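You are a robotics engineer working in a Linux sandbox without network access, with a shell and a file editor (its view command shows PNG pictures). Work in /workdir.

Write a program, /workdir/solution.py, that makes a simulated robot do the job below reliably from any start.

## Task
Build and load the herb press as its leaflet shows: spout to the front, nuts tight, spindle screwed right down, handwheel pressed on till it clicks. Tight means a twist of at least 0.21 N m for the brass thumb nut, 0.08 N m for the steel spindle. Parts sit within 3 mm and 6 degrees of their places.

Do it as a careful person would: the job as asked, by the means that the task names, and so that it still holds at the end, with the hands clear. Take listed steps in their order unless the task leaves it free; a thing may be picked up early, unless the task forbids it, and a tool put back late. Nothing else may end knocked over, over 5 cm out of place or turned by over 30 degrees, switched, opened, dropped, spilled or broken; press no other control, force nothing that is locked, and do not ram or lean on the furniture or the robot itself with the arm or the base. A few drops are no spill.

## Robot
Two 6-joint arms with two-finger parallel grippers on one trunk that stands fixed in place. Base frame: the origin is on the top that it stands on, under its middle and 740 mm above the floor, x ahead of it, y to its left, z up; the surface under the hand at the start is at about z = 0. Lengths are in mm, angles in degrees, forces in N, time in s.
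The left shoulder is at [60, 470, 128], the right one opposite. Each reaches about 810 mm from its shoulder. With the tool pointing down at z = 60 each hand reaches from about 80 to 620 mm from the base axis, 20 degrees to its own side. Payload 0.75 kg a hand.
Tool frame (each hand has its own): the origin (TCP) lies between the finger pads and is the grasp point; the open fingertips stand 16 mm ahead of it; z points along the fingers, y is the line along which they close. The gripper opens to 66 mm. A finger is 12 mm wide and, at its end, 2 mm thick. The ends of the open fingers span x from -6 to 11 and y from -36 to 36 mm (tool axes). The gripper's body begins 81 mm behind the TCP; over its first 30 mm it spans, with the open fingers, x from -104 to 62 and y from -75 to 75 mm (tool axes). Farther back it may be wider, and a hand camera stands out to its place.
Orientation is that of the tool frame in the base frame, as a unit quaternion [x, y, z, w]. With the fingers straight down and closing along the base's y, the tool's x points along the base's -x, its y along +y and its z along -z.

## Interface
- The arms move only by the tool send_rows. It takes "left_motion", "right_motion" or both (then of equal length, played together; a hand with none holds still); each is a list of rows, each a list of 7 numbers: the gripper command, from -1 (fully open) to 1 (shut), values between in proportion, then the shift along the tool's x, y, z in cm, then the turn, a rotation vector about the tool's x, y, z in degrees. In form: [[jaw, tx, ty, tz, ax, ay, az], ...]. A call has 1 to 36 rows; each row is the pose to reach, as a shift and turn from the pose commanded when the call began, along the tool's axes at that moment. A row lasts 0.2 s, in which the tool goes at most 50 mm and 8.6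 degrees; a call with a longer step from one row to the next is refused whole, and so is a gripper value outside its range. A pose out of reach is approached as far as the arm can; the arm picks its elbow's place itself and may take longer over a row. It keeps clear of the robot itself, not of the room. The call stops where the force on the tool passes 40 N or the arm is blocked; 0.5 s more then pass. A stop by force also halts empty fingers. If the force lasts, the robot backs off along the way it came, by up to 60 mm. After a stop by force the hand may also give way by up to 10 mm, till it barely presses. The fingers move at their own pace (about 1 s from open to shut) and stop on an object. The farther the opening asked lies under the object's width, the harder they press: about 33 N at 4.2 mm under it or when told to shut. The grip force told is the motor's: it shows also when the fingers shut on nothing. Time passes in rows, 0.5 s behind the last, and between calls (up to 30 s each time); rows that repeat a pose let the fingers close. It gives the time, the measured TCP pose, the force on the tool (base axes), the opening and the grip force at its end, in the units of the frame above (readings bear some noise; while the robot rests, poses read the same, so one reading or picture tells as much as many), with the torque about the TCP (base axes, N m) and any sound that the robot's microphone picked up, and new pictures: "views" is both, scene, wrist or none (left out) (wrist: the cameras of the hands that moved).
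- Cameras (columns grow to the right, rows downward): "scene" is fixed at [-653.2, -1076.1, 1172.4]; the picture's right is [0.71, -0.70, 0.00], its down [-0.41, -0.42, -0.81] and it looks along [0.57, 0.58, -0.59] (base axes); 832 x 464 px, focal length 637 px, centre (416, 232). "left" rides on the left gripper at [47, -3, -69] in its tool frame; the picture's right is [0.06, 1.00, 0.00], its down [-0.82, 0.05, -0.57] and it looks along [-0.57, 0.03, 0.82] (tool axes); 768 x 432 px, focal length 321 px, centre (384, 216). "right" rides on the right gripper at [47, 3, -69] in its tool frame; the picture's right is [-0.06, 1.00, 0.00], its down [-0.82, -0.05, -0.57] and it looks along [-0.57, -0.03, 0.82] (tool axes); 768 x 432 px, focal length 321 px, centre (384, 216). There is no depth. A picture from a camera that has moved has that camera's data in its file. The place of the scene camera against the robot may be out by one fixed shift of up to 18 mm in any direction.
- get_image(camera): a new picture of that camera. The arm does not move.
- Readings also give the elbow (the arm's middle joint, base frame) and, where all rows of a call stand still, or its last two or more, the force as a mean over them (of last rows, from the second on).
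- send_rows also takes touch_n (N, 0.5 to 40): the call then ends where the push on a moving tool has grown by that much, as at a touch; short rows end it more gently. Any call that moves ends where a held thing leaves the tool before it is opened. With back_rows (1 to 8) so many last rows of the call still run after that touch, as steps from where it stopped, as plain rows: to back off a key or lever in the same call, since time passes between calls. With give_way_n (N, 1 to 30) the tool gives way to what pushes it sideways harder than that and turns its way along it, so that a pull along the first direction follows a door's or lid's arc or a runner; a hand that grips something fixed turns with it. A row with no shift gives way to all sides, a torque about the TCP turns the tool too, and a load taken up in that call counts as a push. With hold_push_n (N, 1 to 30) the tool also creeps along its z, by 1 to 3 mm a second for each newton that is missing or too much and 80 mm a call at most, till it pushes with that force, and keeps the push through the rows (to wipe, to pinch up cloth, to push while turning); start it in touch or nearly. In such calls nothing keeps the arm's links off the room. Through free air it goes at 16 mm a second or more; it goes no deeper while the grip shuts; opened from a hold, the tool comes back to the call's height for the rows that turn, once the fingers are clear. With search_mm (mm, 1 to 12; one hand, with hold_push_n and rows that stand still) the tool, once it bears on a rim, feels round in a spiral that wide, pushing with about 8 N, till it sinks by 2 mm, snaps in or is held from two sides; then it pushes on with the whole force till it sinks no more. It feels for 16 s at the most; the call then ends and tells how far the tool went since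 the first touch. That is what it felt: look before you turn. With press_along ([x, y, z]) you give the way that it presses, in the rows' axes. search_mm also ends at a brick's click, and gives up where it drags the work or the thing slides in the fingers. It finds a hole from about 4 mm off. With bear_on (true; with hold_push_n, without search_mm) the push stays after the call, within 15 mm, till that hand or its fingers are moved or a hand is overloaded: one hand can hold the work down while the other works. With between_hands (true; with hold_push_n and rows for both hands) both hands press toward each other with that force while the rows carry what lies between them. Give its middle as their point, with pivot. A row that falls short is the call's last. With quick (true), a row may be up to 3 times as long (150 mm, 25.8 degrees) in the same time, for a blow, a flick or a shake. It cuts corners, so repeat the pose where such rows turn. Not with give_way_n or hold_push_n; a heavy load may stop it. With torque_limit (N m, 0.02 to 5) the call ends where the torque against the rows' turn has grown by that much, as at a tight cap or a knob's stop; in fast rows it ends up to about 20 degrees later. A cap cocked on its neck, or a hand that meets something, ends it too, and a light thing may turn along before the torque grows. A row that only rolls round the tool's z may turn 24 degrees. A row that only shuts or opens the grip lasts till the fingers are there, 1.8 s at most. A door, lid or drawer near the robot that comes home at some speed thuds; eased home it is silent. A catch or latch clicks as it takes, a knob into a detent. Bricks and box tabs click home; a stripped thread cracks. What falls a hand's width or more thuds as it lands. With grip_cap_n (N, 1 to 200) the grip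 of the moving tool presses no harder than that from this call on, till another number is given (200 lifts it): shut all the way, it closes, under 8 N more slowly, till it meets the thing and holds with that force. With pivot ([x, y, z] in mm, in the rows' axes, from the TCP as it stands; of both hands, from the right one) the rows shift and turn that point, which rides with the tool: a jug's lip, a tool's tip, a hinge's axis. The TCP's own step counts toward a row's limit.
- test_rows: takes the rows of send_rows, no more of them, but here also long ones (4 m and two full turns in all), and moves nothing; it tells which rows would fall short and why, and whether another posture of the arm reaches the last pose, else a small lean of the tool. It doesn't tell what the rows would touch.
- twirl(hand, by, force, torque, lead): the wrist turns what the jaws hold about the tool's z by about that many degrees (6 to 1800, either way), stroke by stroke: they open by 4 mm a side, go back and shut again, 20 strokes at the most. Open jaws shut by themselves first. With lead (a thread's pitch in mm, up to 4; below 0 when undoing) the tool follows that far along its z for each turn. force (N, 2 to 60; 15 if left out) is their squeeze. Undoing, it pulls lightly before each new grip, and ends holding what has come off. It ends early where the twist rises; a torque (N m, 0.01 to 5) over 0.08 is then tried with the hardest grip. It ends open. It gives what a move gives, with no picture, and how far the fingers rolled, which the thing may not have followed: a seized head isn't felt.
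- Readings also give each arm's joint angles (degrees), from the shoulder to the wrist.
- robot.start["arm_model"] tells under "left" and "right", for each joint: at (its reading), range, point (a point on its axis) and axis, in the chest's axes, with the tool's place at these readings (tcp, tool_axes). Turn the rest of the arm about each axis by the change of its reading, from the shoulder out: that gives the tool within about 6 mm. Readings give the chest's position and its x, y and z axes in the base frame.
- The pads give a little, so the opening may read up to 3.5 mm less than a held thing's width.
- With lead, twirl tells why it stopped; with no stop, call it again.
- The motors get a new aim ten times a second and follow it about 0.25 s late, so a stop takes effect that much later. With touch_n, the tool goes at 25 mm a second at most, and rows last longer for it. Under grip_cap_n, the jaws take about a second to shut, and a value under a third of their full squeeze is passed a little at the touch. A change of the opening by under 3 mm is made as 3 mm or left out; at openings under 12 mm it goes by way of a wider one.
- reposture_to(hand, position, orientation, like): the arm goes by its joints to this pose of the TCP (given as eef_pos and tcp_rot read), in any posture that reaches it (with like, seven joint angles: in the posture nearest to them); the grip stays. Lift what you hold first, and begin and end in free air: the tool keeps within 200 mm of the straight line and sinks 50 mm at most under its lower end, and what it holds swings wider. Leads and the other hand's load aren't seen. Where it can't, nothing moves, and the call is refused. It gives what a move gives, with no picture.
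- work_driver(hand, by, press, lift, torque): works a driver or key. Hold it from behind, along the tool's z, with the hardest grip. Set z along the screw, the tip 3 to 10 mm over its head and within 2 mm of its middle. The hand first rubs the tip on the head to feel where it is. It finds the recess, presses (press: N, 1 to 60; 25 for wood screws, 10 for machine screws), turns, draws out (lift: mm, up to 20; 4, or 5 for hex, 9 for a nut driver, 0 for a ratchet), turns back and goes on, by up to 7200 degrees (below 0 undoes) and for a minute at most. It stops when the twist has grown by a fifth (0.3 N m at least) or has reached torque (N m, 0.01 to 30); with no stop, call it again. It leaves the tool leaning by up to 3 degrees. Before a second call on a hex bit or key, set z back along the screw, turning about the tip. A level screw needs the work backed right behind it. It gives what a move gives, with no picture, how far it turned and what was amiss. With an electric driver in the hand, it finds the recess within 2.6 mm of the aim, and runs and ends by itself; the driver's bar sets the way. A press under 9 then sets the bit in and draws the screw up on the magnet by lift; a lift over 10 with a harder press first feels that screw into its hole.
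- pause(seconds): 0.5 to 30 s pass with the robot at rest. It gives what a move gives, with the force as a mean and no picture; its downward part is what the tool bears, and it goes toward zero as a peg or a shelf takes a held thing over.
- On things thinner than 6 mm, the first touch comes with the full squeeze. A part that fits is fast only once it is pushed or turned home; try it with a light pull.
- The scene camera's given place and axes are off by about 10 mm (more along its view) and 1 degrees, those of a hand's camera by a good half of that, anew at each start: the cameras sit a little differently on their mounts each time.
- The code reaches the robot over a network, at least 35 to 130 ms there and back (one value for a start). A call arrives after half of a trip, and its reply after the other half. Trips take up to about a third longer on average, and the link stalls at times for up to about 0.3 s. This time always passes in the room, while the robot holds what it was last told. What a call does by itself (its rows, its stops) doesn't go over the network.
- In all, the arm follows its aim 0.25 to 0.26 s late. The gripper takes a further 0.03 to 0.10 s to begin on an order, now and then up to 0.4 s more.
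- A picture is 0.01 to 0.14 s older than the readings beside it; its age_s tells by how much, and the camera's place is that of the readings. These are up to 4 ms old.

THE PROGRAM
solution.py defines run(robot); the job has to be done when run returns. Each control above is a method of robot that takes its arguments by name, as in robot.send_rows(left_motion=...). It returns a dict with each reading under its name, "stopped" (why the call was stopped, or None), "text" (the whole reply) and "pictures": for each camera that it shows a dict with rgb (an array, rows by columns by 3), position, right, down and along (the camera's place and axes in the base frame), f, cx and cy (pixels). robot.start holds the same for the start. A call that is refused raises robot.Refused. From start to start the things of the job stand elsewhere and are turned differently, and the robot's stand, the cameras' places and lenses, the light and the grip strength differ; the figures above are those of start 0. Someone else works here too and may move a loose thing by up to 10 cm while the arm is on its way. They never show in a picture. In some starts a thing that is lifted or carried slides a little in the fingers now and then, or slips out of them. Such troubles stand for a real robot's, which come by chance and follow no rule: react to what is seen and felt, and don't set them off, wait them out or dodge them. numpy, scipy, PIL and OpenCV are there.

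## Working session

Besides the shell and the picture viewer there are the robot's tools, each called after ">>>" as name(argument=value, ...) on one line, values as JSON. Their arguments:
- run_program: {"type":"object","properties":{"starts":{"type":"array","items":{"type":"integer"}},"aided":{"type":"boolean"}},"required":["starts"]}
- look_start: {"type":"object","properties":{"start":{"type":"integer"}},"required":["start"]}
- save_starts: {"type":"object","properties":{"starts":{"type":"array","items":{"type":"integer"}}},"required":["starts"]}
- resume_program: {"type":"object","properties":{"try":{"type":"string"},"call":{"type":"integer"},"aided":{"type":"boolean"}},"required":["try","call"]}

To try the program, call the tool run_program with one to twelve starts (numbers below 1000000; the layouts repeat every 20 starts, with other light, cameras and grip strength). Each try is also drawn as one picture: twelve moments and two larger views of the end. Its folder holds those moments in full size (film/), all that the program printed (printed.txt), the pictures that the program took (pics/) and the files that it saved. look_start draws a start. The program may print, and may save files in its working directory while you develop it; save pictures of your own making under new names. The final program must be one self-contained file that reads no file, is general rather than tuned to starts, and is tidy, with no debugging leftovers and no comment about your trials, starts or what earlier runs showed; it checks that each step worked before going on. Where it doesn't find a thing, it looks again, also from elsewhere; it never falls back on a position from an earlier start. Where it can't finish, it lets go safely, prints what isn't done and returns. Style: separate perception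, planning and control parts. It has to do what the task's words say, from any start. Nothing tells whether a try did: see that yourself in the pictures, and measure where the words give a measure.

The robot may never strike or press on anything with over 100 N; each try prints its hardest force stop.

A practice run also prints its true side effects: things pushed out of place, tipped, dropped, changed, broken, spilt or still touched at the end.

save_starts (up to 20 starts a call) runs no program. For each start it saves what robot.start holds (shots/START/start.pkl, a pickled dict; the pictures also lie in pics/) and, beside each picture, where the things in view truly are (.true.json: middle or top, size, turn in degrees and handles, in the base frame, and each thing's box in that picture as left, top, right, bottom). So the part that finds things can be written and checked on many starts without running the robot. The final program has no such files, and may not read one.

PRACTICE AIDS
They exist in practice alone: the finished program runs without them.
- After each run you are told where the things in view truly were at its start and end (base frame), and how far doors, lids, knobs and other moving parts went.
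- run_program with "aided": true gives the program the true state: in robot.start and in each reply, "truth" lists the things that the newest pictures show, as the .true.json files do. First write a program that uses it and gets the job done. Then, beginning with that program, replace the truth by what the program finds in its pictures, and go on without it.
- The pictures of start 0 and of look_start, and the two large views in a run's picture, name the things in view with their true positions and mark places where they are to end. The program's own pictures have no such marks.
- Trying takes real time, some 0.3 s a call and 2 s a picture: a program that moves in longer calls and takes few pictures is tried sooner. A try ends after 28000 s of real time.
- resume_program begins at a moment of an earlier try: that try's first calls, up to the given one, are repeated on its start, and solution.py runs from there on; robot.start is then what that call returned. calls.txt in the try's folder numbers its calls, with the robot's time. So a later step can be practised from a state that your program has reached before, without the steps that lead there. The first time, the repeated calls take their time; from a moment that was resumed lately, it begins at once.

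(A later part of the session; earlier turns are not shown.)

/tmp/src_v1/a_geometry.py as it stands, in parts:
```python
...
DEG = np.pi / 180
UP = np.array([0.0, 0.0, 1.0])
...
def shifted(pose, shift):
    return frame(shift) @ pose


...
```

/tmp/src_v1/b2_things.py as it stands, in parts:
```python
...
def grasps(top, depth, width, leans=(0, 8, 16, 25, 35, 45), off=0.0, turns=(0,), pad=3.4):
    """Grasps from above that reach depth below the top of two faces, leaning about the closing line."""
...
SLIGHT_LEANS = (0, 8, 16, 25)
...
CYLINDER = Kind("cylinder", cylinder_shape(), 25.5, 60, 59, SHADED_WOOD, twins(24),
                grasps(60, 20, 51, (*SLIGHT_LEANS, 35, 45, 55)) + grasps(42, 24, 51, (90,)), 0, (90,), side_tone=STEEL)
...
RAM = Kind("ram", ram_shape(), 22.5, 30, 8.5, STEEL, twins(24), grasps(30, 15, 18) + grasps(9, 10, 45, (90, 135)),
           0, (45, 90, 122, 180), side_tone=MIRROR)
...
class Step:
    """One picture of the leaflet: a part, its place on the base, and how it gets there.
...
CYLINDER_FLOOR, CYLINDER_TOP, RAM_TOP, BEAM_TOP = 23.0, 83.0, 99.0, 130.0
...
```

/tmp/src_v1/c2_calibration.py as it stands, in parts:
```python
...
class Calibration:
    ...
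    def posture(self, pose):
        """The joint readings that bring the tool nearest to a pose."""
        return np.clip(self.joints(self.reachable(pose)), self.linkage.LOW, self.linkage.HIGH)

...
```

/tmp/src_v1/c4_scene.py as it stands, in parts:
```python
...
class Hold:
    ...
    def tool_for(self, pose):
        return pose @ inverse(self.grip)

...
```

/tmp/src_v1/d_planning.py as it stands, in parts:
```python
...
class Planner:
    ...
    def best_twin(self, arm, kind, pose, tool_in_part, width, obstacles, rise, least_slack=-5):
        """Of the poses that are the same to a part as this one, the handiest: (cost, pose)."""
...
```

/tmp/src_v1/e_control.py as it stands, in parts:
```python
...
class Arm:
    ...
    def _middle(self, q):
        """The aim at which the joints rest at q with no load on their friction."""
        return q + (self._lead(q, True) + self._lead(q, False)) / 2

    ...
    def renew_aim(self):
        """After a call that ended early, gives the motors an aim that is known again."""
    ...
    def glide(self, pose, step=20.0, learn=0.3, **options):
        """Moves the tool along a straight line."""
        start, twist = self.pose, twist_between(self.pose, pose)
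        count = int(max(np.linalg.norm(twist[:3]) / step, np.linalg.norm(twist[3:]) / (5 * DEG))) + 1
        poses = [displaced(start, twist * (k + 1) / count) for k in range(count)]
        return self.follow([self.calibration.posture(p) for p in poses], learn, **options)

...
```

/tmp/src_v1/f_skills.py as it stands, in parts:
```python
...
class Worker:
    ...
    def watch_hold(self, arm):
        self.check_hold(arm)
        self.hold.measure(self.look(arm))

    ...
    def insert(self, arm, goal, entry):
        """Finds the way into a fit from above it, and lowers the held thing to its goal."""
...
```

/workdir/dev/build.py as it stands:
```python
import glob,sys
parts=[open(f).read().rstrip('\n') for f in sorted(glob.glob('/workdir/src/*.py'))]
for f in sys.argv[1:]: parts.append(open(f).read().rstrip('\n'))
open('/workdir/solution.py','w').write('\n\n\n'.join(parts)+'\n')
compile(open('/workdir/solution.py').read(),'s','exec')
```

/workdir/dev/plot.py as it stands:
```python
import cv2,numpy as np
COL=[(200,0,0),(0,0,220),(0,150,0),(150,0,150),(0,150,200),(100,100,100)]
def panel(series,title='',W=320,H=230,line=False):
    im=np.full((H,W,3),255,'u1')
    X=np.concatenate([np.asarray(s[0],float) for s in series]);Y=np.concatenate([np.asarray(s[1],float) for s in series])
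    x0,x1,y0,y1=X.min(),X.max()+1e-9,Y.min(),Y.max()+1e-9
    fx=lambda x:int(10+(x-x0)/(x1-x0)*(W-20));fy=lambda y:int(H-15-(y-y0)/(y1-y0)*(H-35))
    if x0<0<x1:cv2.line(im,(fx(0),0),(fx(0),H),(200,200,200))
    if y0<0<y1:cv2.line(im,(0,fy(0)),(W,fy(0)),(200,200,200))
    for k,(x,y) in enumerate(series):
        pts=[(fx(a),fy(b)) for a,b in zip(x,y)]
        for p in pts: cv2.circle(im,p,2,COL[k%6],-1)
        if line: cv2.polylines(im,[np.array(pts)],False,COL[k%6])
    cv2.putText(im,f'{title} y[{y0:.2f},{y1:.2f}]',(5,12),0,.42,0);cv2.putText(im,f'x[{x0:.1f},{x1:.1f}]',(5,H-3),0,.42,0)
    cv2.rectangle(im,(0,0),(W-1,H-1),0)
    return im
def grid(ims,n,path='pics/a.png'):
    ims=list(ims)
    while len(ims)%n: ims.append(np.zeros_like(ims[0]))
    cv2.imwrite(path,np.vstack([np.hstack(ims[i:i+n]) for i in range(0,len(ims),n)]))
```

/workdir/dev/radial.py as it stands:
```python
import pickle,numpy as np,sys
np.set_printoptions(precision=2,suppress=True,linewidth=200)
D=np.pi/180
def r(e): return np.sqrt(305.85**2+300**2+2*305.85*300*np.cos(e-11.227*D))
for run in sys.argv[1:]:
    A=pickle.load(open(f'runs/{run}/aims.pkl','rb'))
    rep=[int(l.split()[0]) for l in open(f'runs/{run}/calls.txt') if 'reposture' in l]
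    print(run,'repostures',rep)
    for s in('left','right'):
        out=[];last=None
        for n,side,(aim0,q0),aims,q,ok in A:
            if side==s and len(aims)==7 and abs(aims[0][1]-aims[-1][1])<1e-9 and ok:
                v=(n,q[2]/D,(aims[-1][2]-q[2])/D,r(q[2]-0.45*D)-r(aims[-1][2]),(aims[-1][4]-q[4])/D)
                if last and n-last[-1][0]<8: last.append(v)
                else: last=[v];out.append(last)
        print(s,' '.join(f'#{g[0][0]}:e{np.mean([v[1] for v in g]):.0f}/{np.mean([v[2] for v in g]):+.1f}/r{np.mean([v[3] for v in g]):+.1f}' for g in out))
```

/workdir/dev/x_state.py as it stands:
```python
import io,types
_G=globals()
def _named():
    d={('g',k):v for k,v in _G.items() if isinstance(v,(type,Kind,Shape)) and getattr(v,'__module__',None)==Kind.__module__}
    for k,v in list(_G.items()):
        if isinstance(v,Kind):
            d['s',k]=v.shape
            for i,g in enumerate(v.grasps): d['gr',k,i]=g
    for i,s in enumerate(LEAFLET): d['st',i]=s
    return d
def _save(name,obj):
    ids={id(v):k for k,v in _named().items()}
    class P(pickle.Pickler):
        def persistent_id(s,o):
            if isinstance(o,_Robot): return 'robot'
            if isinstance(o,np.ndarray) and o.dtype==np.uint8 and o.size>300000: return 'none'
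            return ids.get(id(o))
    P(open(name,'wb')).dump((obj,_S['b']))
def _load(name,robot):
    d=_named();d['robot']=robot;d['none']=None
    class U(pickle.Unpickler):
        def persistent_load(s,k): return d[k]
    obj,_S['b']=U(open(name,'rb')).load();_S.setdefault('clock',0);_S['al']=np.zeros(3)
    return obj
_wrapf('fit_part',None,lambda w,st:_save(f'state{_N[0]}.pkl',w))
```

```bash
cd /workdir && python3 - <<'E'
import sys
sys.path.insert(0,'dev'); from ed import sub
sub('e_',
'''        self.aim, self.aim_known, self.steady = self._middle(self.q), False, False
''','''        self.aim, self.aim_age, self.steady = self._middle(self.q), np.inf, False
''',
'''    def renew_aim(self):
        """After a call that ended early, gives the motors an aim that is known again."""
        if not self.aim_known:
''','''    def renew_aim(self, age=np.inf):
        """Gives the motors an aim that is known again, if a call ended early or so many calls have been made since.

        Rows are relative, so that their small errors add up.
        """
        if self.aim_age >= age:
''',
'''                self.aim_known = True
''','''                self.aim_age = 0
''',
'''        self.steady = False
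        self.clicks''','''        self.steady, self.aim_age = False, self.aim_age + 1
        self.clicks''',
'''        """Moves through free air, joint by joint, from posture to posture."""
        self.renew_aim()
''','''        """Moves through free air, joint by joint, from posture to posture."""
        self.renew_aim(12)
''')
sub('f_',
'''        """Turns the open fingers back round a thing and shuts them on it anew; tells whether they hold it."""
        arm.renew_aim()
''','''        """Turns the open fingers back round a thing and shuts them on it anew; tells whether they hold it."""
        arm.renew_aim(25)
''',
'''            arm.glide(self.hold.tool_for(shifted(mouth, self.INSPECTION_RISE * UP)))
        self.watch_hold(arm)
''','''            arm.glide(self.hold.tool_for(shifted(mouth, self.INSPECTION_RISE * UP)))
            arm.renew_aim(25)
        self.watch_hold(arm)
''')
sub('b2_','Step(RAM, (0, 0, CYLINDER_FLOOR + 46), CYLINDER_TOP, CYLINDER),','Step(RAM, (0, 0, CYLINDER_FLOOR + 46), CYLINDER_TOP, CYLINDER, play=0.6),')
E
python3 dev/build.py dev/x_log.py dev/x_state.py && grep -n "reposture" -A8 dev/mock.py | head -30; grep -n -B1 -A1 reposture runs/052_start3004/calls.txt
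```

```text
30:    def reposture_to(s,hand,position,orientation,like=None): s.cmd[hand]=frame(position,Rotation.from_quat(orientation).as_matrix());return s.read()
31-    def get_image(s,camera): s.pics+=1;return {**s.read(),'pictures':{camera:dict(rgb=np.zeros((432,768,3),'u1'),f=321,cx=384,cy=216)}}
32-    def twirl(s,hand,**k): s.gap[hand]=s.width+8;return s.read(MOCK_TWIRL)
33-    def pause(s,seconds): return s.read()
34-MOCK_TWIRL='tight torque';ST={}
35-def load(n):
36-    B,T,M=pickle.load(open(f'/workdir/scenes/{n}.pkl','rb'));S=Scene(B);K={k.name:k for k in KIT};S.things=[Thing(K[a],p) for a,p in T];S.table=TableMap.__new__(TableMap);S.table.__dict__.update(M);return S
37-G['first_scene']=lambda sweeps:load(N);Scene.sight=lambda s,shot:False;Scene.locate=lambda s,shot,th,*a,**k:th.pose.copy()
38-Hold._fits=lambda s,shot:[Fit(np.eye(4),None,.6,.6,1,100)]*2
1:1 0.8 s reposture_to
2-2 3.2 s send_rows
3:3 4.0 s reposture_to
4-4 6.4 s send_rows
--
429-429 693.6 s send_rows
430:430 694.4 s reposture_to
431-431 696.4 s send_rows
--
548-548 903.4 s send_rows
549:549 904.2 s reposture_to
550-550 906.3 s send_rows
--
683-683 1156.1 s send_rows
684:684 1156.9 s reposture_to
685-685 1158.7 s send_rows
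```

>>> run_program(starts=[3004,24], aided=true)

```text
start 3004: the program ran to its end; ended at 1363 s after 821 calls; force stops 0; side effects: none; picture: runs/053_start3004/film.png
truly, at the start (base frame, mm): drip pan middle [245.0, -270.0, 10.0], turned -75.0 degrees; brass sieve middle [350.0, 254.0, 27.0], turned -91.0 degrees; perforated cylinder middle [475.0, -244.0, 30.0], turned 81.0 degrees; herb bag middle [473.0, -23.0, 10.0], turned -35.0 degrees; white divider middle [349.0, 174.0, 25.0], turned -91.0 degrees; herb bag middle [437.0, -384.0, 10.0], turned 149.0 degrees; steel ram middle [460.0, -170.0, 15.0], turned 88.0 degrees; black pillar middle [487.0, 252.0, 59.0], turned -91.0 degrees; black pillar middle [486.0, 195.0, 59.0], turned -91.0 degrees; blue crossbeam middle [156.0, -43.0, 9.0], turned -166.0 degrees; brass thumb nut middle [422.0, 260.0, 18.0], turned -91.0 degrees; brass thumb nut middle [421.0, 210.0, 18.0], turned -91.0 degrees; steel spindle middle [425.0, 103.0, 11.0], turned -86.0 degrees; red handwheel middle [230.0, 174.0, 9.0], turned -65.0 degrees; wooden parts board middle [411.0, 208.0, 20.0], turned -91.0 degrees; orange cap middle [320.0, 350.0, 20.0], turned -90.0 degrees
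truly, at the end (base frame, mm): drip pan middle [340.0, -50.0, 24.0], turned -90.0 degrees; brass sieve middle [350.0, -50.0, 23.0], turned -106.0 degrees; perforated cylinder middle [350.0, -50.0, 53.0], turned 112.0 degrees; steel ram middle [349.0, -51.0, 83.0], turned 103.0 degrees; black pillar middle [350.0, 22.0, 63.0], turned -122.0 degrees; black pillar middle [350.0, -122.0, 63.0], turned -91.0 degrees; blue crossbeam middle [349.0, -50.0, 121.0], turned 90.0 degrees; brass thumb nut middle [350.0, 22.0, 137.0], turned -141.0 degrees; brass thumb nut middle [350.0, -122.0, 137.0], turned 161.0 degrees; red handwheel middle [349.0, -50.0, 173.0], turned -35.0 degrees; green sprayer middle [280.0, -505.0, 46.0], turned -59.0 degrees; green sprayer middle [230.0, -505.0, 46.0], turned 34.0 degrees; green sprayer middle [280.0, -555.0, 46.0], turned -28.0 degrees; green sprayer middle [230.0, -555.0, 46.0], turned 65.0 degrees; white roller ball middle [245.0, 430.0, 19.0], turned 90.0 degrees; white roller ball middle [320.0, 430.0, 19.0], turned 90.0 degrees
The thumb nut is tightened to 0.37 N m.
The thumb nut is tightened to 0.35 N m.
The spindle is tightened to 0.24 N m.
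The handwheel has clicked home.
The press is built and loaded.

start 24: the program ran to its end; ended at 1307 s after 821 calls; force stops 0; side effects: none; picture: runs/053_start24/film.png
truly, at the start (base frame, mm): drip pan middle [245.0, -270.0, 10.0], turned -75.0 degrees; brass sieve middle [350.0, 254.0, 27.0], turned -91.0 degrees; perforated cylinder middle [475.0, -244.0, 30.0], turned 81.0 degrees; herb bag middle [473.0, -23.0, 10.0], turned -35.0 degrees; white divider middle [349.0, 174.0, 25.0], turned -91.0 degrees; herb bag middle [437.0, -384.0, 10.0], turned 149.0 degrees; steel ram middle [460.0, -170.0, 15.0], turned 88.0 degrees; black pillar middle [487.0, 252.0, 59.0], turned -91.0 degrees; black pillar middle [486.0, 195.0, 59.0], turned -91.0 degrees; blue crossbeam middle [156.0, -43.0, 9.0], turned -166.0 degrees; brass thumb nut middle [422.0, 260.0, 18.0], turned -91.0 degrees; brass thumb nut middle [421.0, 210.0, 18.0], turned -91.0 degrees; steel spindle middle [425.0, 103.0, 11.0], turned -86.0 degrees; red handwheel middle [230.0, 174.0, 9.0], turned -65.0 degrees; green sprayer middle [280.0, -505.0, 46.0], turned -59.0 degrees; green sprayer middle [230.0, -505.0, 46.0], turned 34.0 degrees
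truly, at the end (base frame, mm): drip pan middle [339.0, -50.0, 24.0], turned -90.0 degrees; brass sieve middle [350.0, -49.0, 23.0], turned -91.0 degrees; perforated cylinder middle [350.0, -49.0, 53.0], turned 96.0 degrees; steel ram middle [350.0, -50.0, 83.0], turned -92.0 degrees; black pillar middle [350.0, 23.0, 63.0], turned -122.0 degrees; black pillar middle [350.0, -122.0, 63.0], turned -91.0 degrees; blue crossbeam middle [351.0, -50.0, 121.0], turned 90.0 degrees; brass thumb nut middle [350.0, 22.0, 137.0], turned -140.0 degrees; brass thumb nut middle [350.0, -122.0, 137.0], turned 177.0 degrees; steel spindle middle [351.0, -50.0, 137.0], turned -88.0 degrees; red handwheel middle [351.0, -50.0, 173.0], turned -34.0 degrees; green sprayer middle [280.0, -505.0, 46.0], turned -59.0 degrees; green sprayer middle [230.0, -505.0, 46.0], turned 34.0 degrees; green sprayer middle [280.0, -555.0, 46.0], turned -28.0 degrees; green sprayer middle [230.0, -555.0, 46.0], turned 65.0 degrees; white roller ball middle [245.0, 430.0, 19.0], turned 90.0 degrees
The thumb nut is tightened to 0.38 N m.
The thumb nut is tightened to 0.33 N m.
Trying again: the spindle is not where it was.
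Trying again: the spindle is not where it was.
The spindle is tightened to 0.31 N m.
The handwheel has clicked home.
The press is built and loaded.
```

```bash
cd /workdir; python3 dev/radial.py 053_start3004 053_start24 | cut -c1-900; for r in 053_start3004 053_start24; do grep -c "align False" runs/$r/trace.txt; grep -E "align False|short [2-9]" runs/$r/trace.txt | cut -c1-150; done; awk '/==== .*spindle/{f=1} /SCREW/{if(f)exit} f' runs/053_start24/trace.txt | cut -c1-230
```

```text
053_start3004 repostures [1, 3, 46, 69, 94, 109, 127, 157, 182, 213, 236, 263, 298, 336, 371, 389, 425, 466, 493, 521, 539, 578, 608, 626, 640, 671, 694, 723, 757, 799, 801, 820]
left #115:e44/-0.6/r-0.2 #201:e43/-0.4/r+0.0 #279:e52/-0.7/r-0.5 #315:e51/-0.7/r-0.4 #379:e103/-0.2/r+0.8 #393:e49/-0.5/r-0.1 #409:e43/-0.4/r+0.0 #418:e42/-0.5/r-0.1 #429:e42/-1.2/r-1.0 #485:e90/-0.3/r+0.4 #634:e74/-0.3/r+0.3 #659:e112/-0.3/r+0.4 #676:e81/-0.6/r-0.3 #775:e136/-0.2/r+1.1 #790:e53/-0.4/r+0.1
right #85:e62/-0.7/r-0.5 #143:e68/-0.6/r-0.3 #172:e65/-0.3/r+0.3 #228:e72/-0.2/r+0.6 #240:e77/-0.4/r+0.0 #252:e65/-0.5/r-0.2 #359:e77/-0.6/r-0.4 #509:e87/-0.4/r+0.2 #527:e87/-0.5/r-0.0 #543:e78/-0.4/r+0.1 #556:e79/-0.6/r-0.6 #570:e79/-0.7/r-0.7 #702:e55/-0.2/r+0.4 #712:e54/-0.1/r+0.7 #727:e54/-0.5/r-0.2 #748:e55/-0.4/r+0.1 #808:e45/-0.4/r+0.1
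053_start24 repostures [1, 3, 43, 73, 88, 129, 153, 155, 180, 210, 238, 278, 321, 361, 377, 409, 441, 460, 486, 516, 548, 582, 597, 622, 642, 663, 682, 699, 723, 762, 801, 820]
left #95:e44/-0.5/r-0.1 #159:e115/-0.1/r+1.3 #173:e54/-0.5/r-0.1 #256:e53/-0.3/r+0.3 #296:e50/-0.5/r-0.1 #368:e103/-0.2/r+1.1 #383:e48/-0.1/r+0.5 #395:e43/+0.0/r+0.7 #405:e42/-0.7/r-0.3 #419:e42/-0.4/r+0.0 #427:e41/-0.3/r+0.2 #435:e42/-0.8/r-0.5 #480:e90/-0.4/r+0.1 #613:e72/+0.1/r+1.5 #628:e98/-0.3/r+0.4 #674:e108/-0.2/r+1.1 #690:e54/-0.4/r+0.1 #780:e136/-0.3/r+0.7 #791:e52/-0.2/r+0.5
right #59:e62/-0.5/r-0.1 #119:e68/-0.5/r-0.1 #145:e65/-0.3/r+0.3 #185:e39/-0.4/r+0.1 #198:e76/-0.5/r-0.2 #227:e67/-0.5/r-0.2 #344:e77/-0.8/r-0.9 #501:e87/+0.2/r+2.2 #521:e87/-0.4/r+0.3 #536:e79/-0.6/r-0.4 #557:e79/-0.4/r+0.1 #572:e79/-0.4/r+0.0 #706:e53/-0.7/r-0.4 #717:e53/-0.4/r+0.2 #733:e53/-0.5/r-0.1 #809:e44/-0.2/r+0.4
3
  #149 align False off [0.3 -0.4 0.0 -0.0 -0.1 0.0] h5.1 
  #284 dip to 114.6 short 3.8 xy [-0.5 -0.6] F [3.8, -5.1, 1.0]
  #285 dip to 98.4 short 2.7 xy [-0.6 -0.8] F [2.4, -4.2, 0.7]
  #286 dip to 81.1 short 3.8 xy [0.5 -0.0] F [0.1, 0.1, 1.3]
  #287 dip to 64.8 short 2.6 xy [-0.2 -0.4] F [-1.5, -0.3, 1.4]
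  #288 dip to 47.4 short 2.1 xy [-0.3 0.8] F [0.9, -1.1, 1.7]
  #289 dip to 29.5 short 2.7 xy [-0.6 -0.1] F [-0.4, 0.4, 1.5]
  #321 align False off [0.1 -1.0 0.0 -0.2 -0.0 0.0] h5.6 
  #323 dip to 116.1 short 4.0 xy [0.1 0.3] F [1.9, -4.7, 0.2]
  #327 dip to 43.7 short 2.0 xy [-0.4 -0.1] F [0.6, -0.6, 1.3]
  #513 align False off [-0.2 -1.6 0.0 -0.3 0.0 0.0] h4.2 
0
  #267 dip to 97.1 short 3.8 xy [-0.0 0.3] F [2.1, -3.5, 0.6]
  #268 dip to 80.9 short 3.2 xy [-0.7 -0.2] F [0.8, -1.2, 1.0]
  #269 dip to 64.1 short 3.1 xy [0.3 0.3] F [0.6, -0.7, 1.3]
  #270 dip to 47.2 short 3.9 xy [0.0 0.9] F [0.2, -0.9, 0.6]
  #271 dip to 31.1 short 3.3 xy [-0.2 0.7] F [-0.2, -0.3, 0.4]
  #272 dip to 14.4 short 2.1 xy [0.1 0.6] F [0.0, -0.2, 0.9]
  #308 dip to 79.2 short 2.4 xy [0.3 -0.4] F [0.4, -0.6, 0.7]
  #310 dip to 61.6 short 3.7 xy [-0.2 0.4] F [0.0, 0.0, 0.5]
  #311 dip to 45.3 short 3.5 xy [0.1 -0.4] F [0.1, 0.2, 0.8]
  #313 dip to 28.8 short 2.6 xy [0.4 -0.0] F [0.7, 0.4, 0.9]
  #352 dip to 115.6 short 2.2 xy [0.8 0.5] F [-0.1, 0.1, 0.1]
==== #606 t=918.0 spindle
#606 t=918.0 PICK spindle left -81 False [108.8 166.4 4.6][-53.4 -18.8 -160.6]
  #610 pic118 0.55/63      locate spindle 0.45/251 [110.9 163.6 4.4][-54.1 -16.5 16.9] err[0.4 -0.1 -0.7] true[75 153 11] tilt 81
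  #613 align True off [0.8 -1.3 0.0 -0.0 -0.1 -0.0] h5.8 [-46 36 72 -2 73 -68]
  #614 pic119 0.51/51      locate spindle 0.48/248 [110.5 163.8 4.3][-54.0 -16.7 17.1] err[0.1 -0.1 -0.7] true[75 153 11] tilt 81
  #614 align True off [1.1 -1.2 0.0 -0.0 -0.2 -0.3] h5.8 [-46 36 72 -2 73 -68]
  #617 align True off [0.1 -0.6 0.0 0.1 0.1 0.0] h2.1 
  #618 dip to 11.7 short -2.0 xy [0.6 -0.3] F [-1.4, 2.1, 0.3]
  #619 gripped gap 24.8 32.9 [0.5 0.0 -2.1 0.0 -0.1 0.0]
  #621 pic120 0.55/55      hold True 0.45/231 0.45/229 [0.0 0.8 -1.7 -0.0 0.2 -0.8] [111.1 162.8 44.4][-53.8 -17.3 15.4]  err[-0.1 -0.5 -0.3] true[76 152 51] tilt 81
  #626 pic121 0.39/92      hold True 0.47/229 0.48/229 [0.3 1.0 0.4 -0.0 2.0 -0.9] [-203.6 66.7 55.7][40.0 39.5 -135.3]  err[0.6 -0.5 -1.1] true[-178 93 64] tilt 79
  #629 align True off [0.4 1.1 0.0 0.0 -0.0 0.0] h2.2 [-71 23 98 -4 58 61]
  #631 dip to 3.1 short 0.4 xy [0.8 1.4] F [0.1, 1.3, 0.9]
     let go gap 34.6
#633 t=966.9 PICK spindle left 45 True [-203.9 62.5 4.6][40.0 40.0 -135.0]
  #637 pic122 0.35/20      locate spindle 0.24/258 [-200.9 60.6 2.3][40.0 40.0 45.0] err[3.3 -3.2 -2.8] true[-178 90 11] tilt 81
  #638 align True off [-0.1 -0.0 0.0 0.3 0.2 0.1] h5.3 [-55 20 108 -47 54 -77]
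  #639 pic123 0.20/13      locate spindle 0.23/256 None
  #639 TROUBLE the spindle is not where it was
==== #639 t=976.7 spindle
  #645 pic124 0.52/240 [0.4 0.1 0.2]  #647 pic125 0.62/231 [-0.2 -0.2 0.1]  find 2 0.39 [-204.5 65.1 4.6][41.3 38.7 43.1] 81  err[0.5 0.4 -0.5] true[-178 90 11] tilt 81
  #649 pic126 0.00/0   #651 pic127 0.45/114 [0.4 -0.2 0.3]  find 4 0.4 [-204.4 64.3 4.6][40.8 39.2 43.8] 81  err[0.3 -0.0 -0.5] true[-178 90 11] tilt 81
#651 t=999.9 PICK spindle left 52 True [-204.4 64.3 4.6][40.8 39.2 43.8]
  #655 pic128 0.35/27      locate spindle 0.25/252 [-205.1 64.5 2.3][39.0 41.1 46.8] err[-1.5 1.4 -3.0] true[-178 90 11] tilt 81
  #656 align True off [-0.2 -0.3 0.0 0.0 0.1 0.1] h4.8 [-59 18 109 -39 51 -87]
  #657 pic129 0.25/14      locate spindle 0.24/251 None
  #657 TROUBLE the spindle is not where it was
==== #657 t=1017.3 spindle
  #660 pic130 0.52/231 [0.2 -0.0 0.1]  #662 pic131 0.62/233 [-0.1 0.1 -0.0]  find 2 0.33 [-204.6 65.1 4.6][41.4 38.6 43.0] 81  err[0.5 0.3 -0.5] true[-178 90 11] tilt 81
  #665 pic132 0.00/0   #667 pic133 0.46/114 [0.1 -0.0 0.2]  find 4 0.36 [-203.7 63.7 4.6][40.4 39.6 44.4] 81  err[0.7 -0.3 -0.5] true[-178 90 11] tilt 81
#667 t=1038.7 PICK spindle left -52 True [-203.7 63.7 4.6][40.4 39.6 44.4]
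  #670 pic134 0.00/0      locate spindle 0.37/234 [-203.5 63.2 3.9][40.3 39.7 -135.4] err[0.9 -0.8 -1.2] true[-178 90 11] tilt 81
  #671 align True off [-0.1 0.3 0.0 0.2 -0.1 -0.1] h5.5 [-59 18 107 -37 54 93]
  #672 pic135 0.00/0      locate spindle 0.39/221 [-203.6 63.2 3.9][40.4 39.7 -135.4] err[0.8 -0.8 -1.3] true[-178 90 11] tilt 81
  #672 align True off [-0.1 0.3 0.0 0.2 -0.1 -0.0] h5.6 [-59 18 107 -37 54 93]
  #676 align True off [0.2 0.1 0.0 -0.1 -0.1 -0.1] h3.2 
  #678 dip to 11.2 short -0.1 xy [-0.6 0.4] F [0.6, 0.4, 1.1]
  #679 gripped gap 24.8 32.9 [0.0 0.0 -0.2 0.0 -0.1 0.0]
  #681 pic136 0.00/0      hold True 0.56/182 0.56/182 [0.2 0.8 0.2 -0.1 0.4 -0.9] [-204.1 64.6 47.1][39.8 40.1 -132.1]  err[-0.0 -0.1 -0.7] true[-178 91 54] tilt 81
  #686 pic137 0.69/86 [0.0 -0.1 0.1]     hold True 0.61/182 0.61/179 [-0.7 1.2 0.4 -0.1 -0.3 -1.2] [-0.1 1.0 184.1][0.1 -0.7 60.1]  err[-0.1 -0.5 -1.4] true[0 1 223] tilt 0
  #687 align True off [0.1 1.0 -0.0 -0.0 -0.0 -0.2] h-0.2 [-44 38 54 -54 78 -100]
  #688 pic138 0.70/50 [-0.1 -0.0 -0.0]     slid? False 0.61/181 0.61/180  err[-0.3 0.1 -0.7] true[1 1 167] tilt 0
  #690 align True off [-0.2 0.3 0.0 0.1 -0.1 -0.0] h5.3 
  #692 dip to 124.0 short -0.5 xy [-0.3 0.3] F [-1.1, 1.4, -1.2]
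  #694 dip to 108.0 short 0.2 xy [-0.4 -0.1] F [-1.8, 1.8, 1.4]
     let go gap 34.6
  #697 pic139 0.70/133 [0.1 0.0 -0.2]     locate spindle 0.67/186 [0.2 -1.0 107.0][-0.1 0.4 -0.0] err[-0.9 -0.7 -1.5] true[1 0 146] tilt 0
     CHECKED [-0.8 -0.5 -1.0]  err[-0.9 -0.7 -1.5] true[1 0 146] tilt 0
```

```bash
cd /workdir && cat dev/logs.py | head -50; cat src/c1_edges.py
```

```text
from core import *
KN={k.name:k for k in KIT}
def loadlog(run):
    P,B=pickle.load(open(f'runs/{run}/log.pkl','rb'));return P,B
class LV(Shot):
    def __init__(s,p):
        View.__init__(s,dict(rgb=cv2.imdecode(p['jpg'],1)[:,:,::-1],f=p['f'],cx=384,cy=216),p['tool']@p['mount'],[Body(finger_shape(round(p['gap'])),p['tool'])])
        s.tool=p['tool'];s.camera=type('C',(),dict(wood=p['wood']));s.p=p
    def doubt(s,pt): return spread(.5,.1)
def tpose(t,B):
    n=t['name'].split()[-1];c=np.array(t['centre'],float);y=t['yaw']*DEG;k=[k for k in KIT if k.name.split()[-1]==n][0]
    c[2]-=k.height/2;R=rot_z(y+(np.pi/2 if n in('pan','crossbeam') else 0))
    if n=='pan': c+=R[:,0]*10.5
    return frame(c+B[:3,3]-[350,round(B[1,3]/50)*50,0],R)
def zoom(v,c,size,bodies=(),out=380,text='',blockers=()):
    p,d=v.project(c);s=size*v.focal/d;z=out/s
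    im=cv2.warpAffine(v.rgb[:,:,::-1],np.array([[1/z,0,p[0]-s/2],[0,1/z,p[1]-s/2]]),(out,out),flags=cv2.INTER_CUBIC|cv2.WARP_INVERSE_MAP)
    if len(bodies):
        e=outline(v,bodies,blockers)
        for q,t in zip(e.pixels,e.tints):cv2.circle(im,tuple(((q-p+s/2)*z*8).astype(int)),7,(0,255,0) if t.any() else (255,0,255),-1,cv2.LINE_AA,3)
    im=im[::-1,::-1].copy();cv2.putText(im,text,(4,14),0,.5,(0,0,255),1,cv2.LINE_AA);return im
if __name__=='__main__':
    # run  pic:kind[:t|n|b] ...   t=truth overlay, n=none, b=believed
    ims=[];P,B=loadlog(sys.argv[1])
    for a in sys.argv[2:]:
        if '_start' in a: P,B=loadlog(a);continue
        i,n,m,*sz=(a+':b').split(':')[:4] if a.count(':')<2 else a.split(':');p=P[int(i)];v=LV(p);k=[k for k in KIT if n in k.name][0]
        if m=='t' or (m=='n' and p['truth']): C=[tpose(t,B) for t in p['truth'] if t['name'].split()[-1]==k.name.split()[-1]]
        else: C=[T for nm,T in p['things'] if nm==k.name]
        T=min(C,key=lambda T:np.linalg.norm(T[:3,3]-v.tool[:3,3]))
        ims.append(zoom(v,carry(T,(0,0,k.face*.8)),float(sz[0]) if sz and sz[0]!='b' else k.radius*2.9,[] if m=='n' else [Body(k.shape,T)],text=a))
    grid(ims,4)
# ======================================================================================
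# Perception: fitting shapes to the edges in a picture
# ======================================================================================

class View:
    """A picture with the pose of its camera (x right, y down, z along the view)."""

    def __init__(self, picture, pose, blockers=()):
        self.rgb = np.ascontiguousarray(picture["rgb"], np.uint8)
        self.focal = float(picture["f"])
        self.centre = np.array([picture["cx"], picture["cy"]]) - 0.5
        self.pose = pose
        self.blockers = list(blockers)
        self._slopes = {}

    @property
    def eye(self):
        return self.pose[:3, 3]

    def project(self, points):
        local = (np.asarray(points, float) - self.eye) @ self.pose[:3, :3]
        depth = np.maximum(local[..., 2], 1e-3)
        return self.centre + self.focal * local[..., :2] / depth[..., None], depth

    def within(self, pixels, margin=3):
        size = np.array(self.rgb.shape[1::-1])
        return np.all((pixels > margin) & (pixels < size - 1 - margin), axis=-1)

    def sees(self, points, blockers=()):
        """Which points lie in the picture with nothing known in front of them."""
        pixels, depth = self.project(points)
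        seen = self.within(pixels) & (depth > 15)
        for body in (*self.blockers, *blockers):
            seen[seen] = ~body.crossed(self.eye, points[seen] - self.eye, 0.99, 1.0)
        return seen

    def colours(self, pixels):
        return sample(self.rgb, pixels).astype(float)

    def slopes(self, blur):
        """Colour gradients along x and y, as a share of the brightness nearby."""
        if blur not in self._slopes:
            smooth = cv2.GaussianBlur(self.rgb.astype(np.float32), (0, 0), blur)
            level = cv2.GaussianBlur(smooth.mean(axis=2), (0, 0), 7)[..., None] + 40
            gain = max(blur, 1.0) / (8 * level)
            self._slopes[blur] = (cv2.Sobel(smooth, -1, 1, 0) * gain, cv2.Sobel(smooth, -1, 0, 1) * gain)
        return self._slopes[blur]

    def contrast(self, pixels, normals, tints, blur):
        """Edge strength, 0 to 1, across each sample's normal at each of its trial pixels."""
        gx, gy = (sample(slope, pixels) for slope in self.slopes(blur))
        nx, ny = (normals[:, i, None, None].astype(np.float32) for i in (0, 1))
        across, along = gx * nx + gy * ny, gy * nx - gx * ny
        plain = np.sqrt((across ** 2).sum(axis=2)) * 0.7
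        tinted = -(across * tints[:, None, :].astype(np.float32)).sum(axis=2)
        strength = np.where(tints.any(axis=1)[:, None], tinted, plain)
        strength = np.maximum(strength - 0.35 * np.sqrt((along ** 2).sum(axis=2)) - 0.004, 0)
        return strength / (strength + 0.04)


def sample(image, pixels):
    flat = np.clip(pixels, -1, 4000).astype(np.float32).reshape(-1, 2)
    rows = np.pad(flat, ((0, 256 - len(flat) % 256), (0, 0))).reshape(-1, 256, 2)
    values = cv2.remap(image, rows, None, cv2.INTER_LINEAR, borderMode=cv2.BORDER_REPLICATE)
    return values.reshape(-1, 3)[:len(flat)].reshape(np.shape(pixels)[:-1] + (3,))


@dataclass
class Outline:
    """The edge samples of some bodies that a view should show."""
    points: np.ndarray
    pixels: np.ndarray
    normals: np.ndarray
    tints: np.ndarray
    index: np.ndarray
    total: int

    def __len__(self):
        return len(self.points)


def outline(view, bodies, blockers=(), margin=1.0):
    """Finds the visible edge samples; those on a tinted silhouette get outward normals."""
    eye, columns, total = view.eye, [], 0
    for body in bodies:
        points, tangents, straight = body.shape.edges(carry(inverse(body.pose), eye))
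        points, tangents = carry(body.pose, points), tangents @ body.pose[:3, :3].T
        index = total + np.arange(len(points))
        total += len(points)
        pixels, depth = view.project(points)
        rays = points - eye
        lengths = np.linalg.norm(rays, axis=1)
        sideways = np.cross(rays / lengths[:, None], tangents)
        keep = view.within(pixels) & (depth > 15) & (np.linalg.norm(sideways, axis=1) > 0.15)
        for other in bodies:
            keep &= ~other.crossed(eye, rays, 1 - 1.5 / lengths, -0.25 if other is body else 0.1)
        for other in (*view.blockers, *blockers):
            keep &= ~other.crossed(eye, rays, 1 - 1.5 / lengths, margin)
        points, pixels, rays, index, straight = (a[keep] for a in (points, pixels, rays, index, straight))
        sideways = unit(sideways[keep])
        sign = np.zeros(len(points))
        if body.shape.tint.any() or body.shape.soft:
            for side in (-1, 1):
                sign -= side * body.crossed(eye, rays + 0.9 * side * sideways, np.inf)
        step = view.project(points + tangents[keep] * 0.1)[0] - pixels
        normals = unit(np.c_[-step[:, 1], step[:, 0]])
        outward = view.project(points + 0.1 * sideways * np.where(sign < 0, -1, 1)[:, None])[0] - pixels
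        normals *= np.where((normals * outward).sum(axis=1) < 0, -1, 1)[:, None]
        tints, shown = np.outer((sign != 0) & straight, body.shape.tint), (sign != 0) | (not body.shape.soft)
        columns.append([a[shown] for a in (points, pixels, normals, tints, index)])
    return Outline(*(np.concatenate(column) for column in zip(*columns)), total)


def pixel_jacobian(view, points, pivot):
    """How the pixels of points move with a small twist of them about the pivot."""
    local = (points - view.eye) @ view.pose[:3, :3]
    axes = view.pose[:3, :3].T
    by_shift = axes[None, :2] - local[:, :2, None] / local[:, 2, None, None] * axes[None, 2:]
    by_shift = by_shift * (view.focal / local[:, 2, None, None])
    return np.concatenate([by_shift, np.cross((points - pivot)[:, None, :], by_shift)], axis=2)


def edge_candidates(view, edges, reach, blur):
    """Offsets along each normal at which the picture has an edge, and their strengths."""
    step = 0.5 if reach < 6 else 1.0
    offsets = np.arange(-reach - step, reach + 1.5 * step, step)
    trial = edges.pixels[:, None] + offsets[None, :, None] * edges.normals[:, None]
    profile = view.contrast(trial, edges.normals, edges.tints, blur)
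    before, here, after = profile[:, :-2], profile[:, 1:-1], profile[:, 2:]
    peak = (here > before) & (here >= after)
    fraction = 0.5 * (after - before) / np.maximum(2 * here - before - after, 1e-6)
    return offsets[1:-1] + step * np.where(peak, fraction, 0), np.where(peak, here, 0)


@dataclass
class Fit:
    """The motion that lays bodies onto a picture, and how well the picture bears it out.

    score counts all edges alike; balanced gives as much weight to those in the direction that matches worst.
    """
    motion: np.ndarray
    information: np.ndarray
    score: float
    balanced: float
    seen: float
    count: int


NO_FIT = Fit(np.eye(4), np.zeros((6, 6)), 0.0, 0.0, 0.0, 0)


def best_slides(view, edges, pivot, cov, count):
    """Twists that slide the whole outline to where it meets most edges, best first."""
    mean = pixel_jacobian(view, edges.points, pivot).mean(axis=0)
    play = mean @ cov @ mean.T
    reach = np.minimum(2.8 * np.sqrt(np.diag(play)), 90)
    if reach.max() < 2.5:
        return [np.zeros(6)]
    step, blur = (1.0, 0.8) if reach.max() < 12 else (2.0, 1.5) if reach.max() < 50 else (3.0, 2.2)
    xs, ys = (step * np.arange(-np.ceil(r / step), np.ceil(r / step) + 1) for r in reach)
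    slides = np.stack(np.meshgrid(xs, ys), axis=-1)
    flat = slides.reshape(-1, 2)
    some = slice(None, None, len(edges) // 160 + 1)
    trial = edges.pixels[some, None] + flat[None]
    score = view.contrast(trial, edges.normals[some], edges.tints[some], blur).mean(axis=0)
    score = score * np.exp(-0.02 * np.einsum("ni,ij,nj->n", flat, np.linalg.inv(play), flat))
    score = score.reshape(slides.shape[:2])
    peaks = np.argwhere((score == ndimage.maximum_filter(score, 5)) & (score >= 0.7 * score.max()))
    peaks = sorted(map(tuple, peaks), key=lambda p: -score[p])[:count]
    return [cov @ mean.T @ np.linalg.solve(play, slides[p]) for p in peaks]


def refine(view, bodies, pivot, cov, twist, blockers, widths, size_doubt):
    """Draws an outline onto the edges near it, looking less and less far around.

    A seventh unknown lets the outline swell, so that an error of size isn't taken for one of distance.
    """
    prior, swell = np.linalg.inv(linalg.block_diag(cov, size_doubt ** 2)), 0.0
    for width in widths:
        move = motion(twist, pivot)
        edges = outline(view, [body.moved(move) for body in bodies], blockers)
        if len(edges) < 8:
            return NO_FIT
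        offsets, strengths = edge_candidates(view, edges, np.ceil(2.5 * width + 1), 0.8 if width < 3 else 1.5)
        rows = np.einsum("ni,nij->nj", edges.normals, pixel_jacobian(view, edges.points, pivot + twist[:3]))
        rows = np.c_[rows, (rows[:, :3] * (edges.points - edges.points.mean(axis=0))).sum(axis=1)]
        change = np.r_[np.zeros(6), swell]
        for _ in range(4):
            miss = offsets - (rows @ change)[:, None]
            share = strengths ** 2 * np.exp(-0.5 * (miss / width) ** 2)
            weight = share.sum(axis=1) / (share.sum(axis=1) + 0.12)
            aim = (share * offsets).sum(axis=1) / (share.sum(axis=1) + 1e-9)
            weighted = rows.T * (weight / max(width, 1.3) ** 2)
            information = weighted @ rows
            change = np.linalg.solve(information + prior, weighted @ aim - prior @ np.r_[twist, 0])
        twist, swell = np.r_[twist[:3] + change[:3], rot_log(rot_exp(change[3:6]) @ rot_exp(twist[3:]))], change[6]
    support = (strengths * np.exp(-0.5 * (miss / (width + 0.3)) ** 2)).max(axis=1)
    normals, mean = edges.normals, support.mean()
    worst = linalg.eigvalsh(normals.T * support @ normals, normals.T @ normals + 0.1 * np.eye(2))[0]
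    likely = np.exp(-0.004 * np.r_[twist, swell] @ prior @ np.r_[twist, swell])
    return Fit(motion(twist, pivot), information[:6, :6], likely * mean, likely * (mean + worst) / 2,
               len(edges) / edges.total, len(edges))


def fit_bodies(view, bodies, pivot, cov, blockers=(), width=2.5, tries=3, size_doubt=1e-5):
    """Fits bodies that move as one; cov tells how far they may shift and turn about the pivot."""
    edges = outline(view, bodies, blockers)
    if len(edges) < 8:
        return NO_FIT
    finest = 0.8 + bodies[0].shape.ripple * view.focal / view.project(edges.points)[1].mean()
    widths = [max(w, finest) for w in (9, 6, 4, 2.5, 1.6, 1.1, 0.8) if w <= width]
    fits = [refine(view, bodies, pivot, cov, start, blockers, widths, size_doubt)
            for start in best_slides(view, edges, pivot, cov, tries)]
    return max(fits, key=lambda fit: fit.score * min(fit.count / len(edges), 1) ** 0.5, default=NO_FIT)
```

```bash
cd /workdir && tail -5 dev/core.py; grep -n "def grid" -A6 dev/core.py; timeout 100 python3 dev/logs.py 053_start24 122:spindle:b:110 122:spindle:n:110 123:spindle:n:110 128:spindle:b:110 129:spindle:b:110 129:spindle:n:110 134:spindle:b:110 118:spindle:b:110
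```

```text
    if self not in _last:
        _last.append(self)
        if len(_last)>6:_last.pop(0)._slopes.clear()
    return _old(self,blur)
View.slopes=_slopes
```

```bash
cd /workdir && grep -rn "def grid" -A4 dev/*.py | head; ls -lt /tmp/*.png | head -3
```

```text
dev/plot.py:17:def grid(ims,n,path='pics/a.png'):
dev/plot.py-18-    ims=list(ims)
dev/plot.py-19-    while len(ims)%n: ims.append(np.zeros_like(ims[0]))
dev/plot.py-20-    cv2.imwrite(path,np.vstack([np.hstack(ims[i:i+n]) for i in range(0,len(ims),n)]))
-rw-r--r-- 1 agent agent 2477882 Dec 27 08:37 /tmp/v1.png
-rw-r--r-- 1 agent agent  321130 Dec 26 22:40 /tmp/z.png
```

View /workdir/pics/a.png

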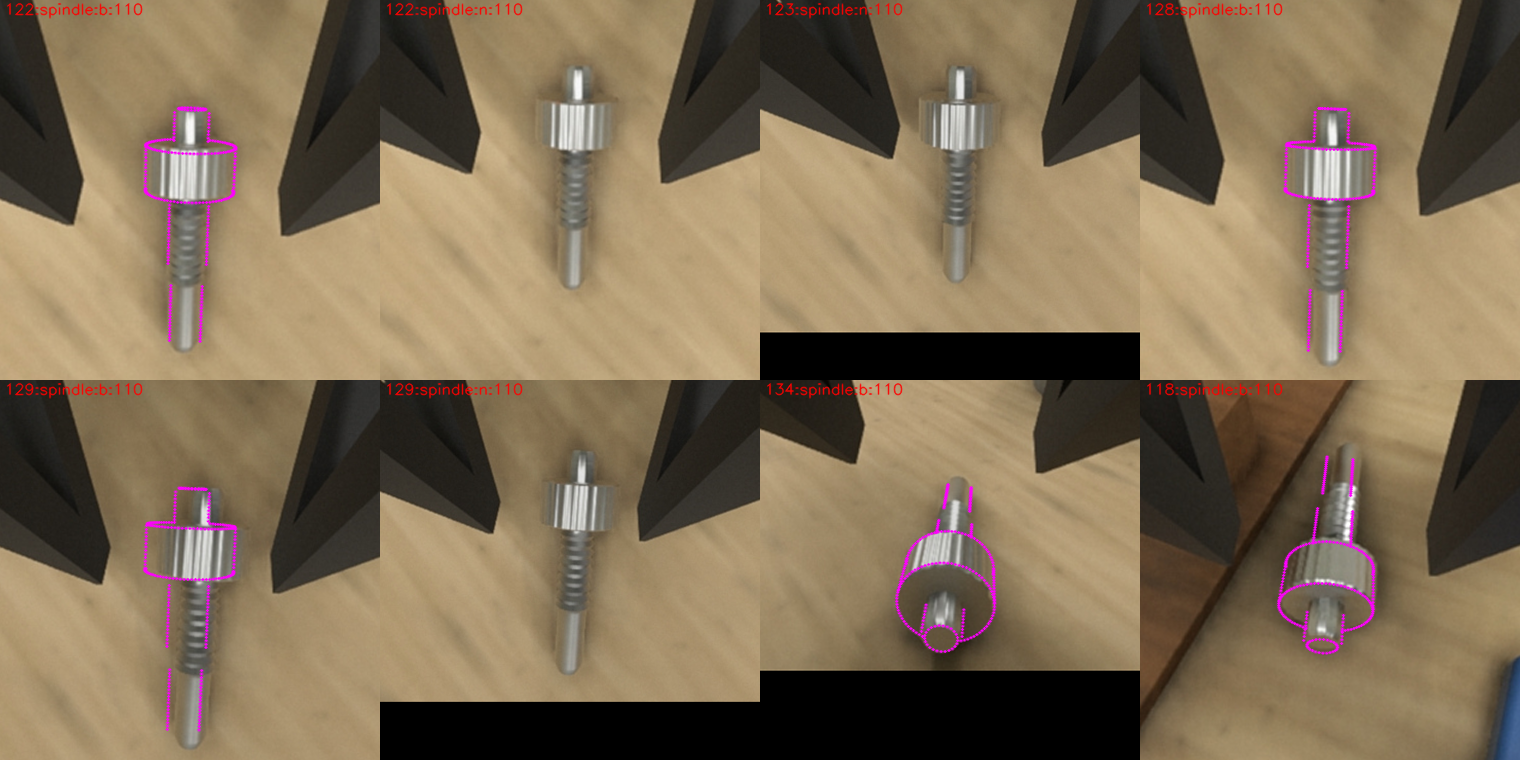

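```bash
cd /workdir && for f in runs/0[345]*/trace.txt; do awk -v r=$(dirname $f) '/PICK spindle/{p=$0;n=0;s=""} /locate spindle/&&p{s=s" "$0;n++} /gripped|TROUBLE/&&p{ if (s ~ /tilt 8/ || s ~ /None/) {split(p,a," "); m=s; gsub(/[^ ]* pic[0-9]+ [^ ]*/,"",m); printf "%s %s %s %s ->", r,a[5],a[6],a[7]; while(match(m,/spindle [0-9.]+/)){printf " %s",substr(m,RSTART+8,RLENGTH-8); m=substr(m,RSTART+RLENGTH)}; print " ", ($0~/TROUBLE/?"FAIL":"ok")}; p=""}' $f; done
```

```text
runs/032_start3 left -91 False -> 0.45 0.46  ok
runs/032_start3 left 45 True -> 0.30  FAIL
runs/032_start3 left 45 True -> 0.34 0.30  FAIL
runs/032_start3 left 45 True -> 0.34 0.27  FAIL
runs/032_start3 left 45 True -> 0.30  FAIL
runs/032_start3 left 45 True -> 0.33  FAIL
runs/032_start3 left 45 True -> 0.31  FAIL
runs/032_start3 left 45 True -> 0.30  FAIL
runs/032_start3 left 45 True -> 0.31  FAIL
runs/032_start3 left 45 True -> 0.31  FAIL
runs/032_start3 left 45 True -> 0.29  FAIL
runs/032_start3 left 45 True -> 0.29  FAIL
runs/032_start3 left 45 True -> 0.32  FAIL
runs/033_start23 left -91 False -> 0.45 0.46  ok
runs/033_start23 left 45 True -> 0.34 0.30  ok
runs/039_start13 left 60 True -> 0.48 0.46  FAIL
runs/040_start13 left 52 True -> 0.45 0.48  ok
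runs/040_start4 left -81 False -> 0.39 0.45  ok
runs/040_start4 left 45 True -> 0.23  FAIL
runs/040_start4 left 52 True -> 0.25 0.24  ok
runs/046_start10 left -91 False -> 0.40 0.47  ok
runs/046_start10 left 45 True -> 0.28 0.24  FAIL
runs/046_start10 left 52 True -> 0.28 0.26  ok
runs/047_start10 left -91 False -> 0.37 0.48  ok
runs/047_start10 left 45 True -> 0.23  FAIL
runs/047_start10 left -45 True -> 0.42 0.48  ok
runs/052_start3004 left -81 False -> 0.51 0.53  ok
runs/052_start3004 left 45 True -> 0.38 0.36  ok
runs/053_start24 left -81 False -> 0.45 0.48  ok
runs/053_start24 left 45 True -> 0.24 0.23  FAIL
runs/053_start24 left 52 True -> 0.25 0.24  FAIL
runs/053_start24 left -52 True -> 0.37 0.39  ok
runs/053_start3004 left -81 False -> 0.48 0.53  ok
runs/053_start3004 left 45 True -> 0.28 0.36  ok
```

```bash
cd /workdir && python3 - <<'E'
import sys
sys.path.insert(0,'dev'); from ed import sub
sub('b2_',
'''    approach is the tool's pose before the fingers shut.
''','''    approach is the tool's pose before the fingers shut; cost counts against the grasp when one is chosen.
''',
'''    width: float
    lean: float
''','''    width: float
    lean: float
    cost: float = 0.0
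''',
'''def twins(count''','''def polished(plain):
    """These grasps of a polished rod; it mirrors the table and fades where the hand's camera sees it side on."""
    return [replace(grasp, cost=1.5 * (30 * DEG < grasp.lean < 75 * DEG)) for grasp in plain]


def twins(count''',
'''               grasps(64.7, 12, 25.5, (2, 4, *SLIGHT_LEANS, 35, 45, 52, 60, 70, 81, 91, 102), pad=0),
''','''               polished(grasps(64.7, 12, 25.5, (2, 4, *SLIGHT_LEANS, 35, 45, 52, 60, 70, 81, 91, 102), pad=0)),
''')
sub('d_',
'''            costs[arm, grasp], _ = self.best_twin(arm, kind, pose, tool_in_part, grasp.width, obstacles, rise, 0)
''','''            cost, _ = self.best_twin(arm, kind, pose, tool_in_part, grasp.width, obstacles, rise, 0)
            costs[arm, grasp] = cost + taking * grasp.cost
''')
E
python3 dev/build.py && python3 dev/lint.py; sed -n 38,80p dev/mock.py; ls scenes | tr '\n' ' '
```

```text
local __init__ cells
local __init__ cells
comment 20 # Geometry
comment 287 # Models: the robot
comment 334 # The gripper behind its fingers, in the tool frame: rail, camera, the housing opposite it, and wrist.
comment 338 # The robot's fixed parts: the post between the arms, and the foot of each arm.
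comment 397 # Models: the press and its parts (each with its origin at the middle of its underside)
comment 570 # Ranges of redness, blueness and brightness, as logarithms against the table's wood.
comment 674 # Perception: fitting shapes to the edges in a picture
comment 890 # Perception: where a hand truly is
comment 1057 # Perception: finding the press, the parts and the bare table
comment 1354 # Perception: keeping track of the scene
comment 1501 # Planning: which hand takes a part, how, and along which way
comment 1760 # Control: moving a soft arm with friction in its joints
comment 1782     # ---- readings
comment 1816     # ---- the motors' aim
comment 1896     # ---- moves
comment 2015 # Control: picking, inserting, screwing and pressing
comment 2037     # ---- getting about
comment 2072     # ---- finding things
comment 2159     # ---- picking
comment 2218     # ---- placing
comment 2335     # ---- screwing and pressing
comment 2411 # The job
2519
Hold._fits=lambda s,shot:[Fit(np.eye(4),None,.6,.6,1,100)]*2
Arm._lead=lambda s,q,rising:-np.array([0,.35,.3,0,0,0])*DEG+np.where(rising,s.lead_trim[True],s.lead_trim[False])
_pick=Worker.pick
def pick(s,th,m,*a,**k):
    R.width=m.grasp.width;out.append(f'{th.kind.name.split()[-1][:4]}:{m.arm.side[0]}{m.grasp.lean/DEG:.0f}'+('' if m.final else f'@{m.goal[0,3]:.0f},{m.goal[1,3]:.0f}'));return _pick(s,th,m,*a,**k)
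Worker.pick=pick
Scene.shows_inside=lambda s,shot,th:True
G['find_stray']=lambda shots,lost,*a:(.6,lost.pose)
_fit=G['fit_part']
def fit(w,st):
    ST.update(S=w.scene,W=w)
    if '-s' in sys.argv: w.search(w.scene.loose(st.kind)[0])
    return _fit(w,st)
G['fit_part']=fit
if '-t' in sys.argv:
    G['_say']=lambda *a,**k:None
    exec(open('/workdir/dev/x_tip.py').read().replace("7:'drop'","7:1").replace("12:'drop',",""),G)
if '-f' in sys.argv:
    G['_say']=lambda *a,**k:None;exec(open('/workdir/dev/x_flip.py').read(),G);G['run']=G['_run']
if '-l' in sys.argv: os.chdir('/tmp');exec(compile(open('/workdir/dev/x_log.py').read(),'x_log','exec'),G)
for N in [a for a in sys.argv[1:] if a[0]!='-']:
    G.get('_did',set()).clear();ST.clear();R=Mock();out=[];t0=time.time()
    try: G['run'](R)
    except Exception: print(traceback.format_exc()[-900:])
    print(N,' '.join(out),ST.get('fore'),'calls',R.n,'cpu',round(time.time()-t0),flush=True)
1.pkl 10.pkl 13.pkl 14.pkl 15.pkl 16.pkl 17.pkl 2.pkl 3.pkl 6.pkl r032_start7.pkl r033_start20.pkl r033_start23.pkl r034_start21.pkl r034_start28.pkl r037_start4.pkl r037_start5.pkl r038_start15.pkl r038_start2.pkl r039_start13.pkl r039_start6.pkl r042_start8.pkl r042_start9.pkl r048_start16.pkl 
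```

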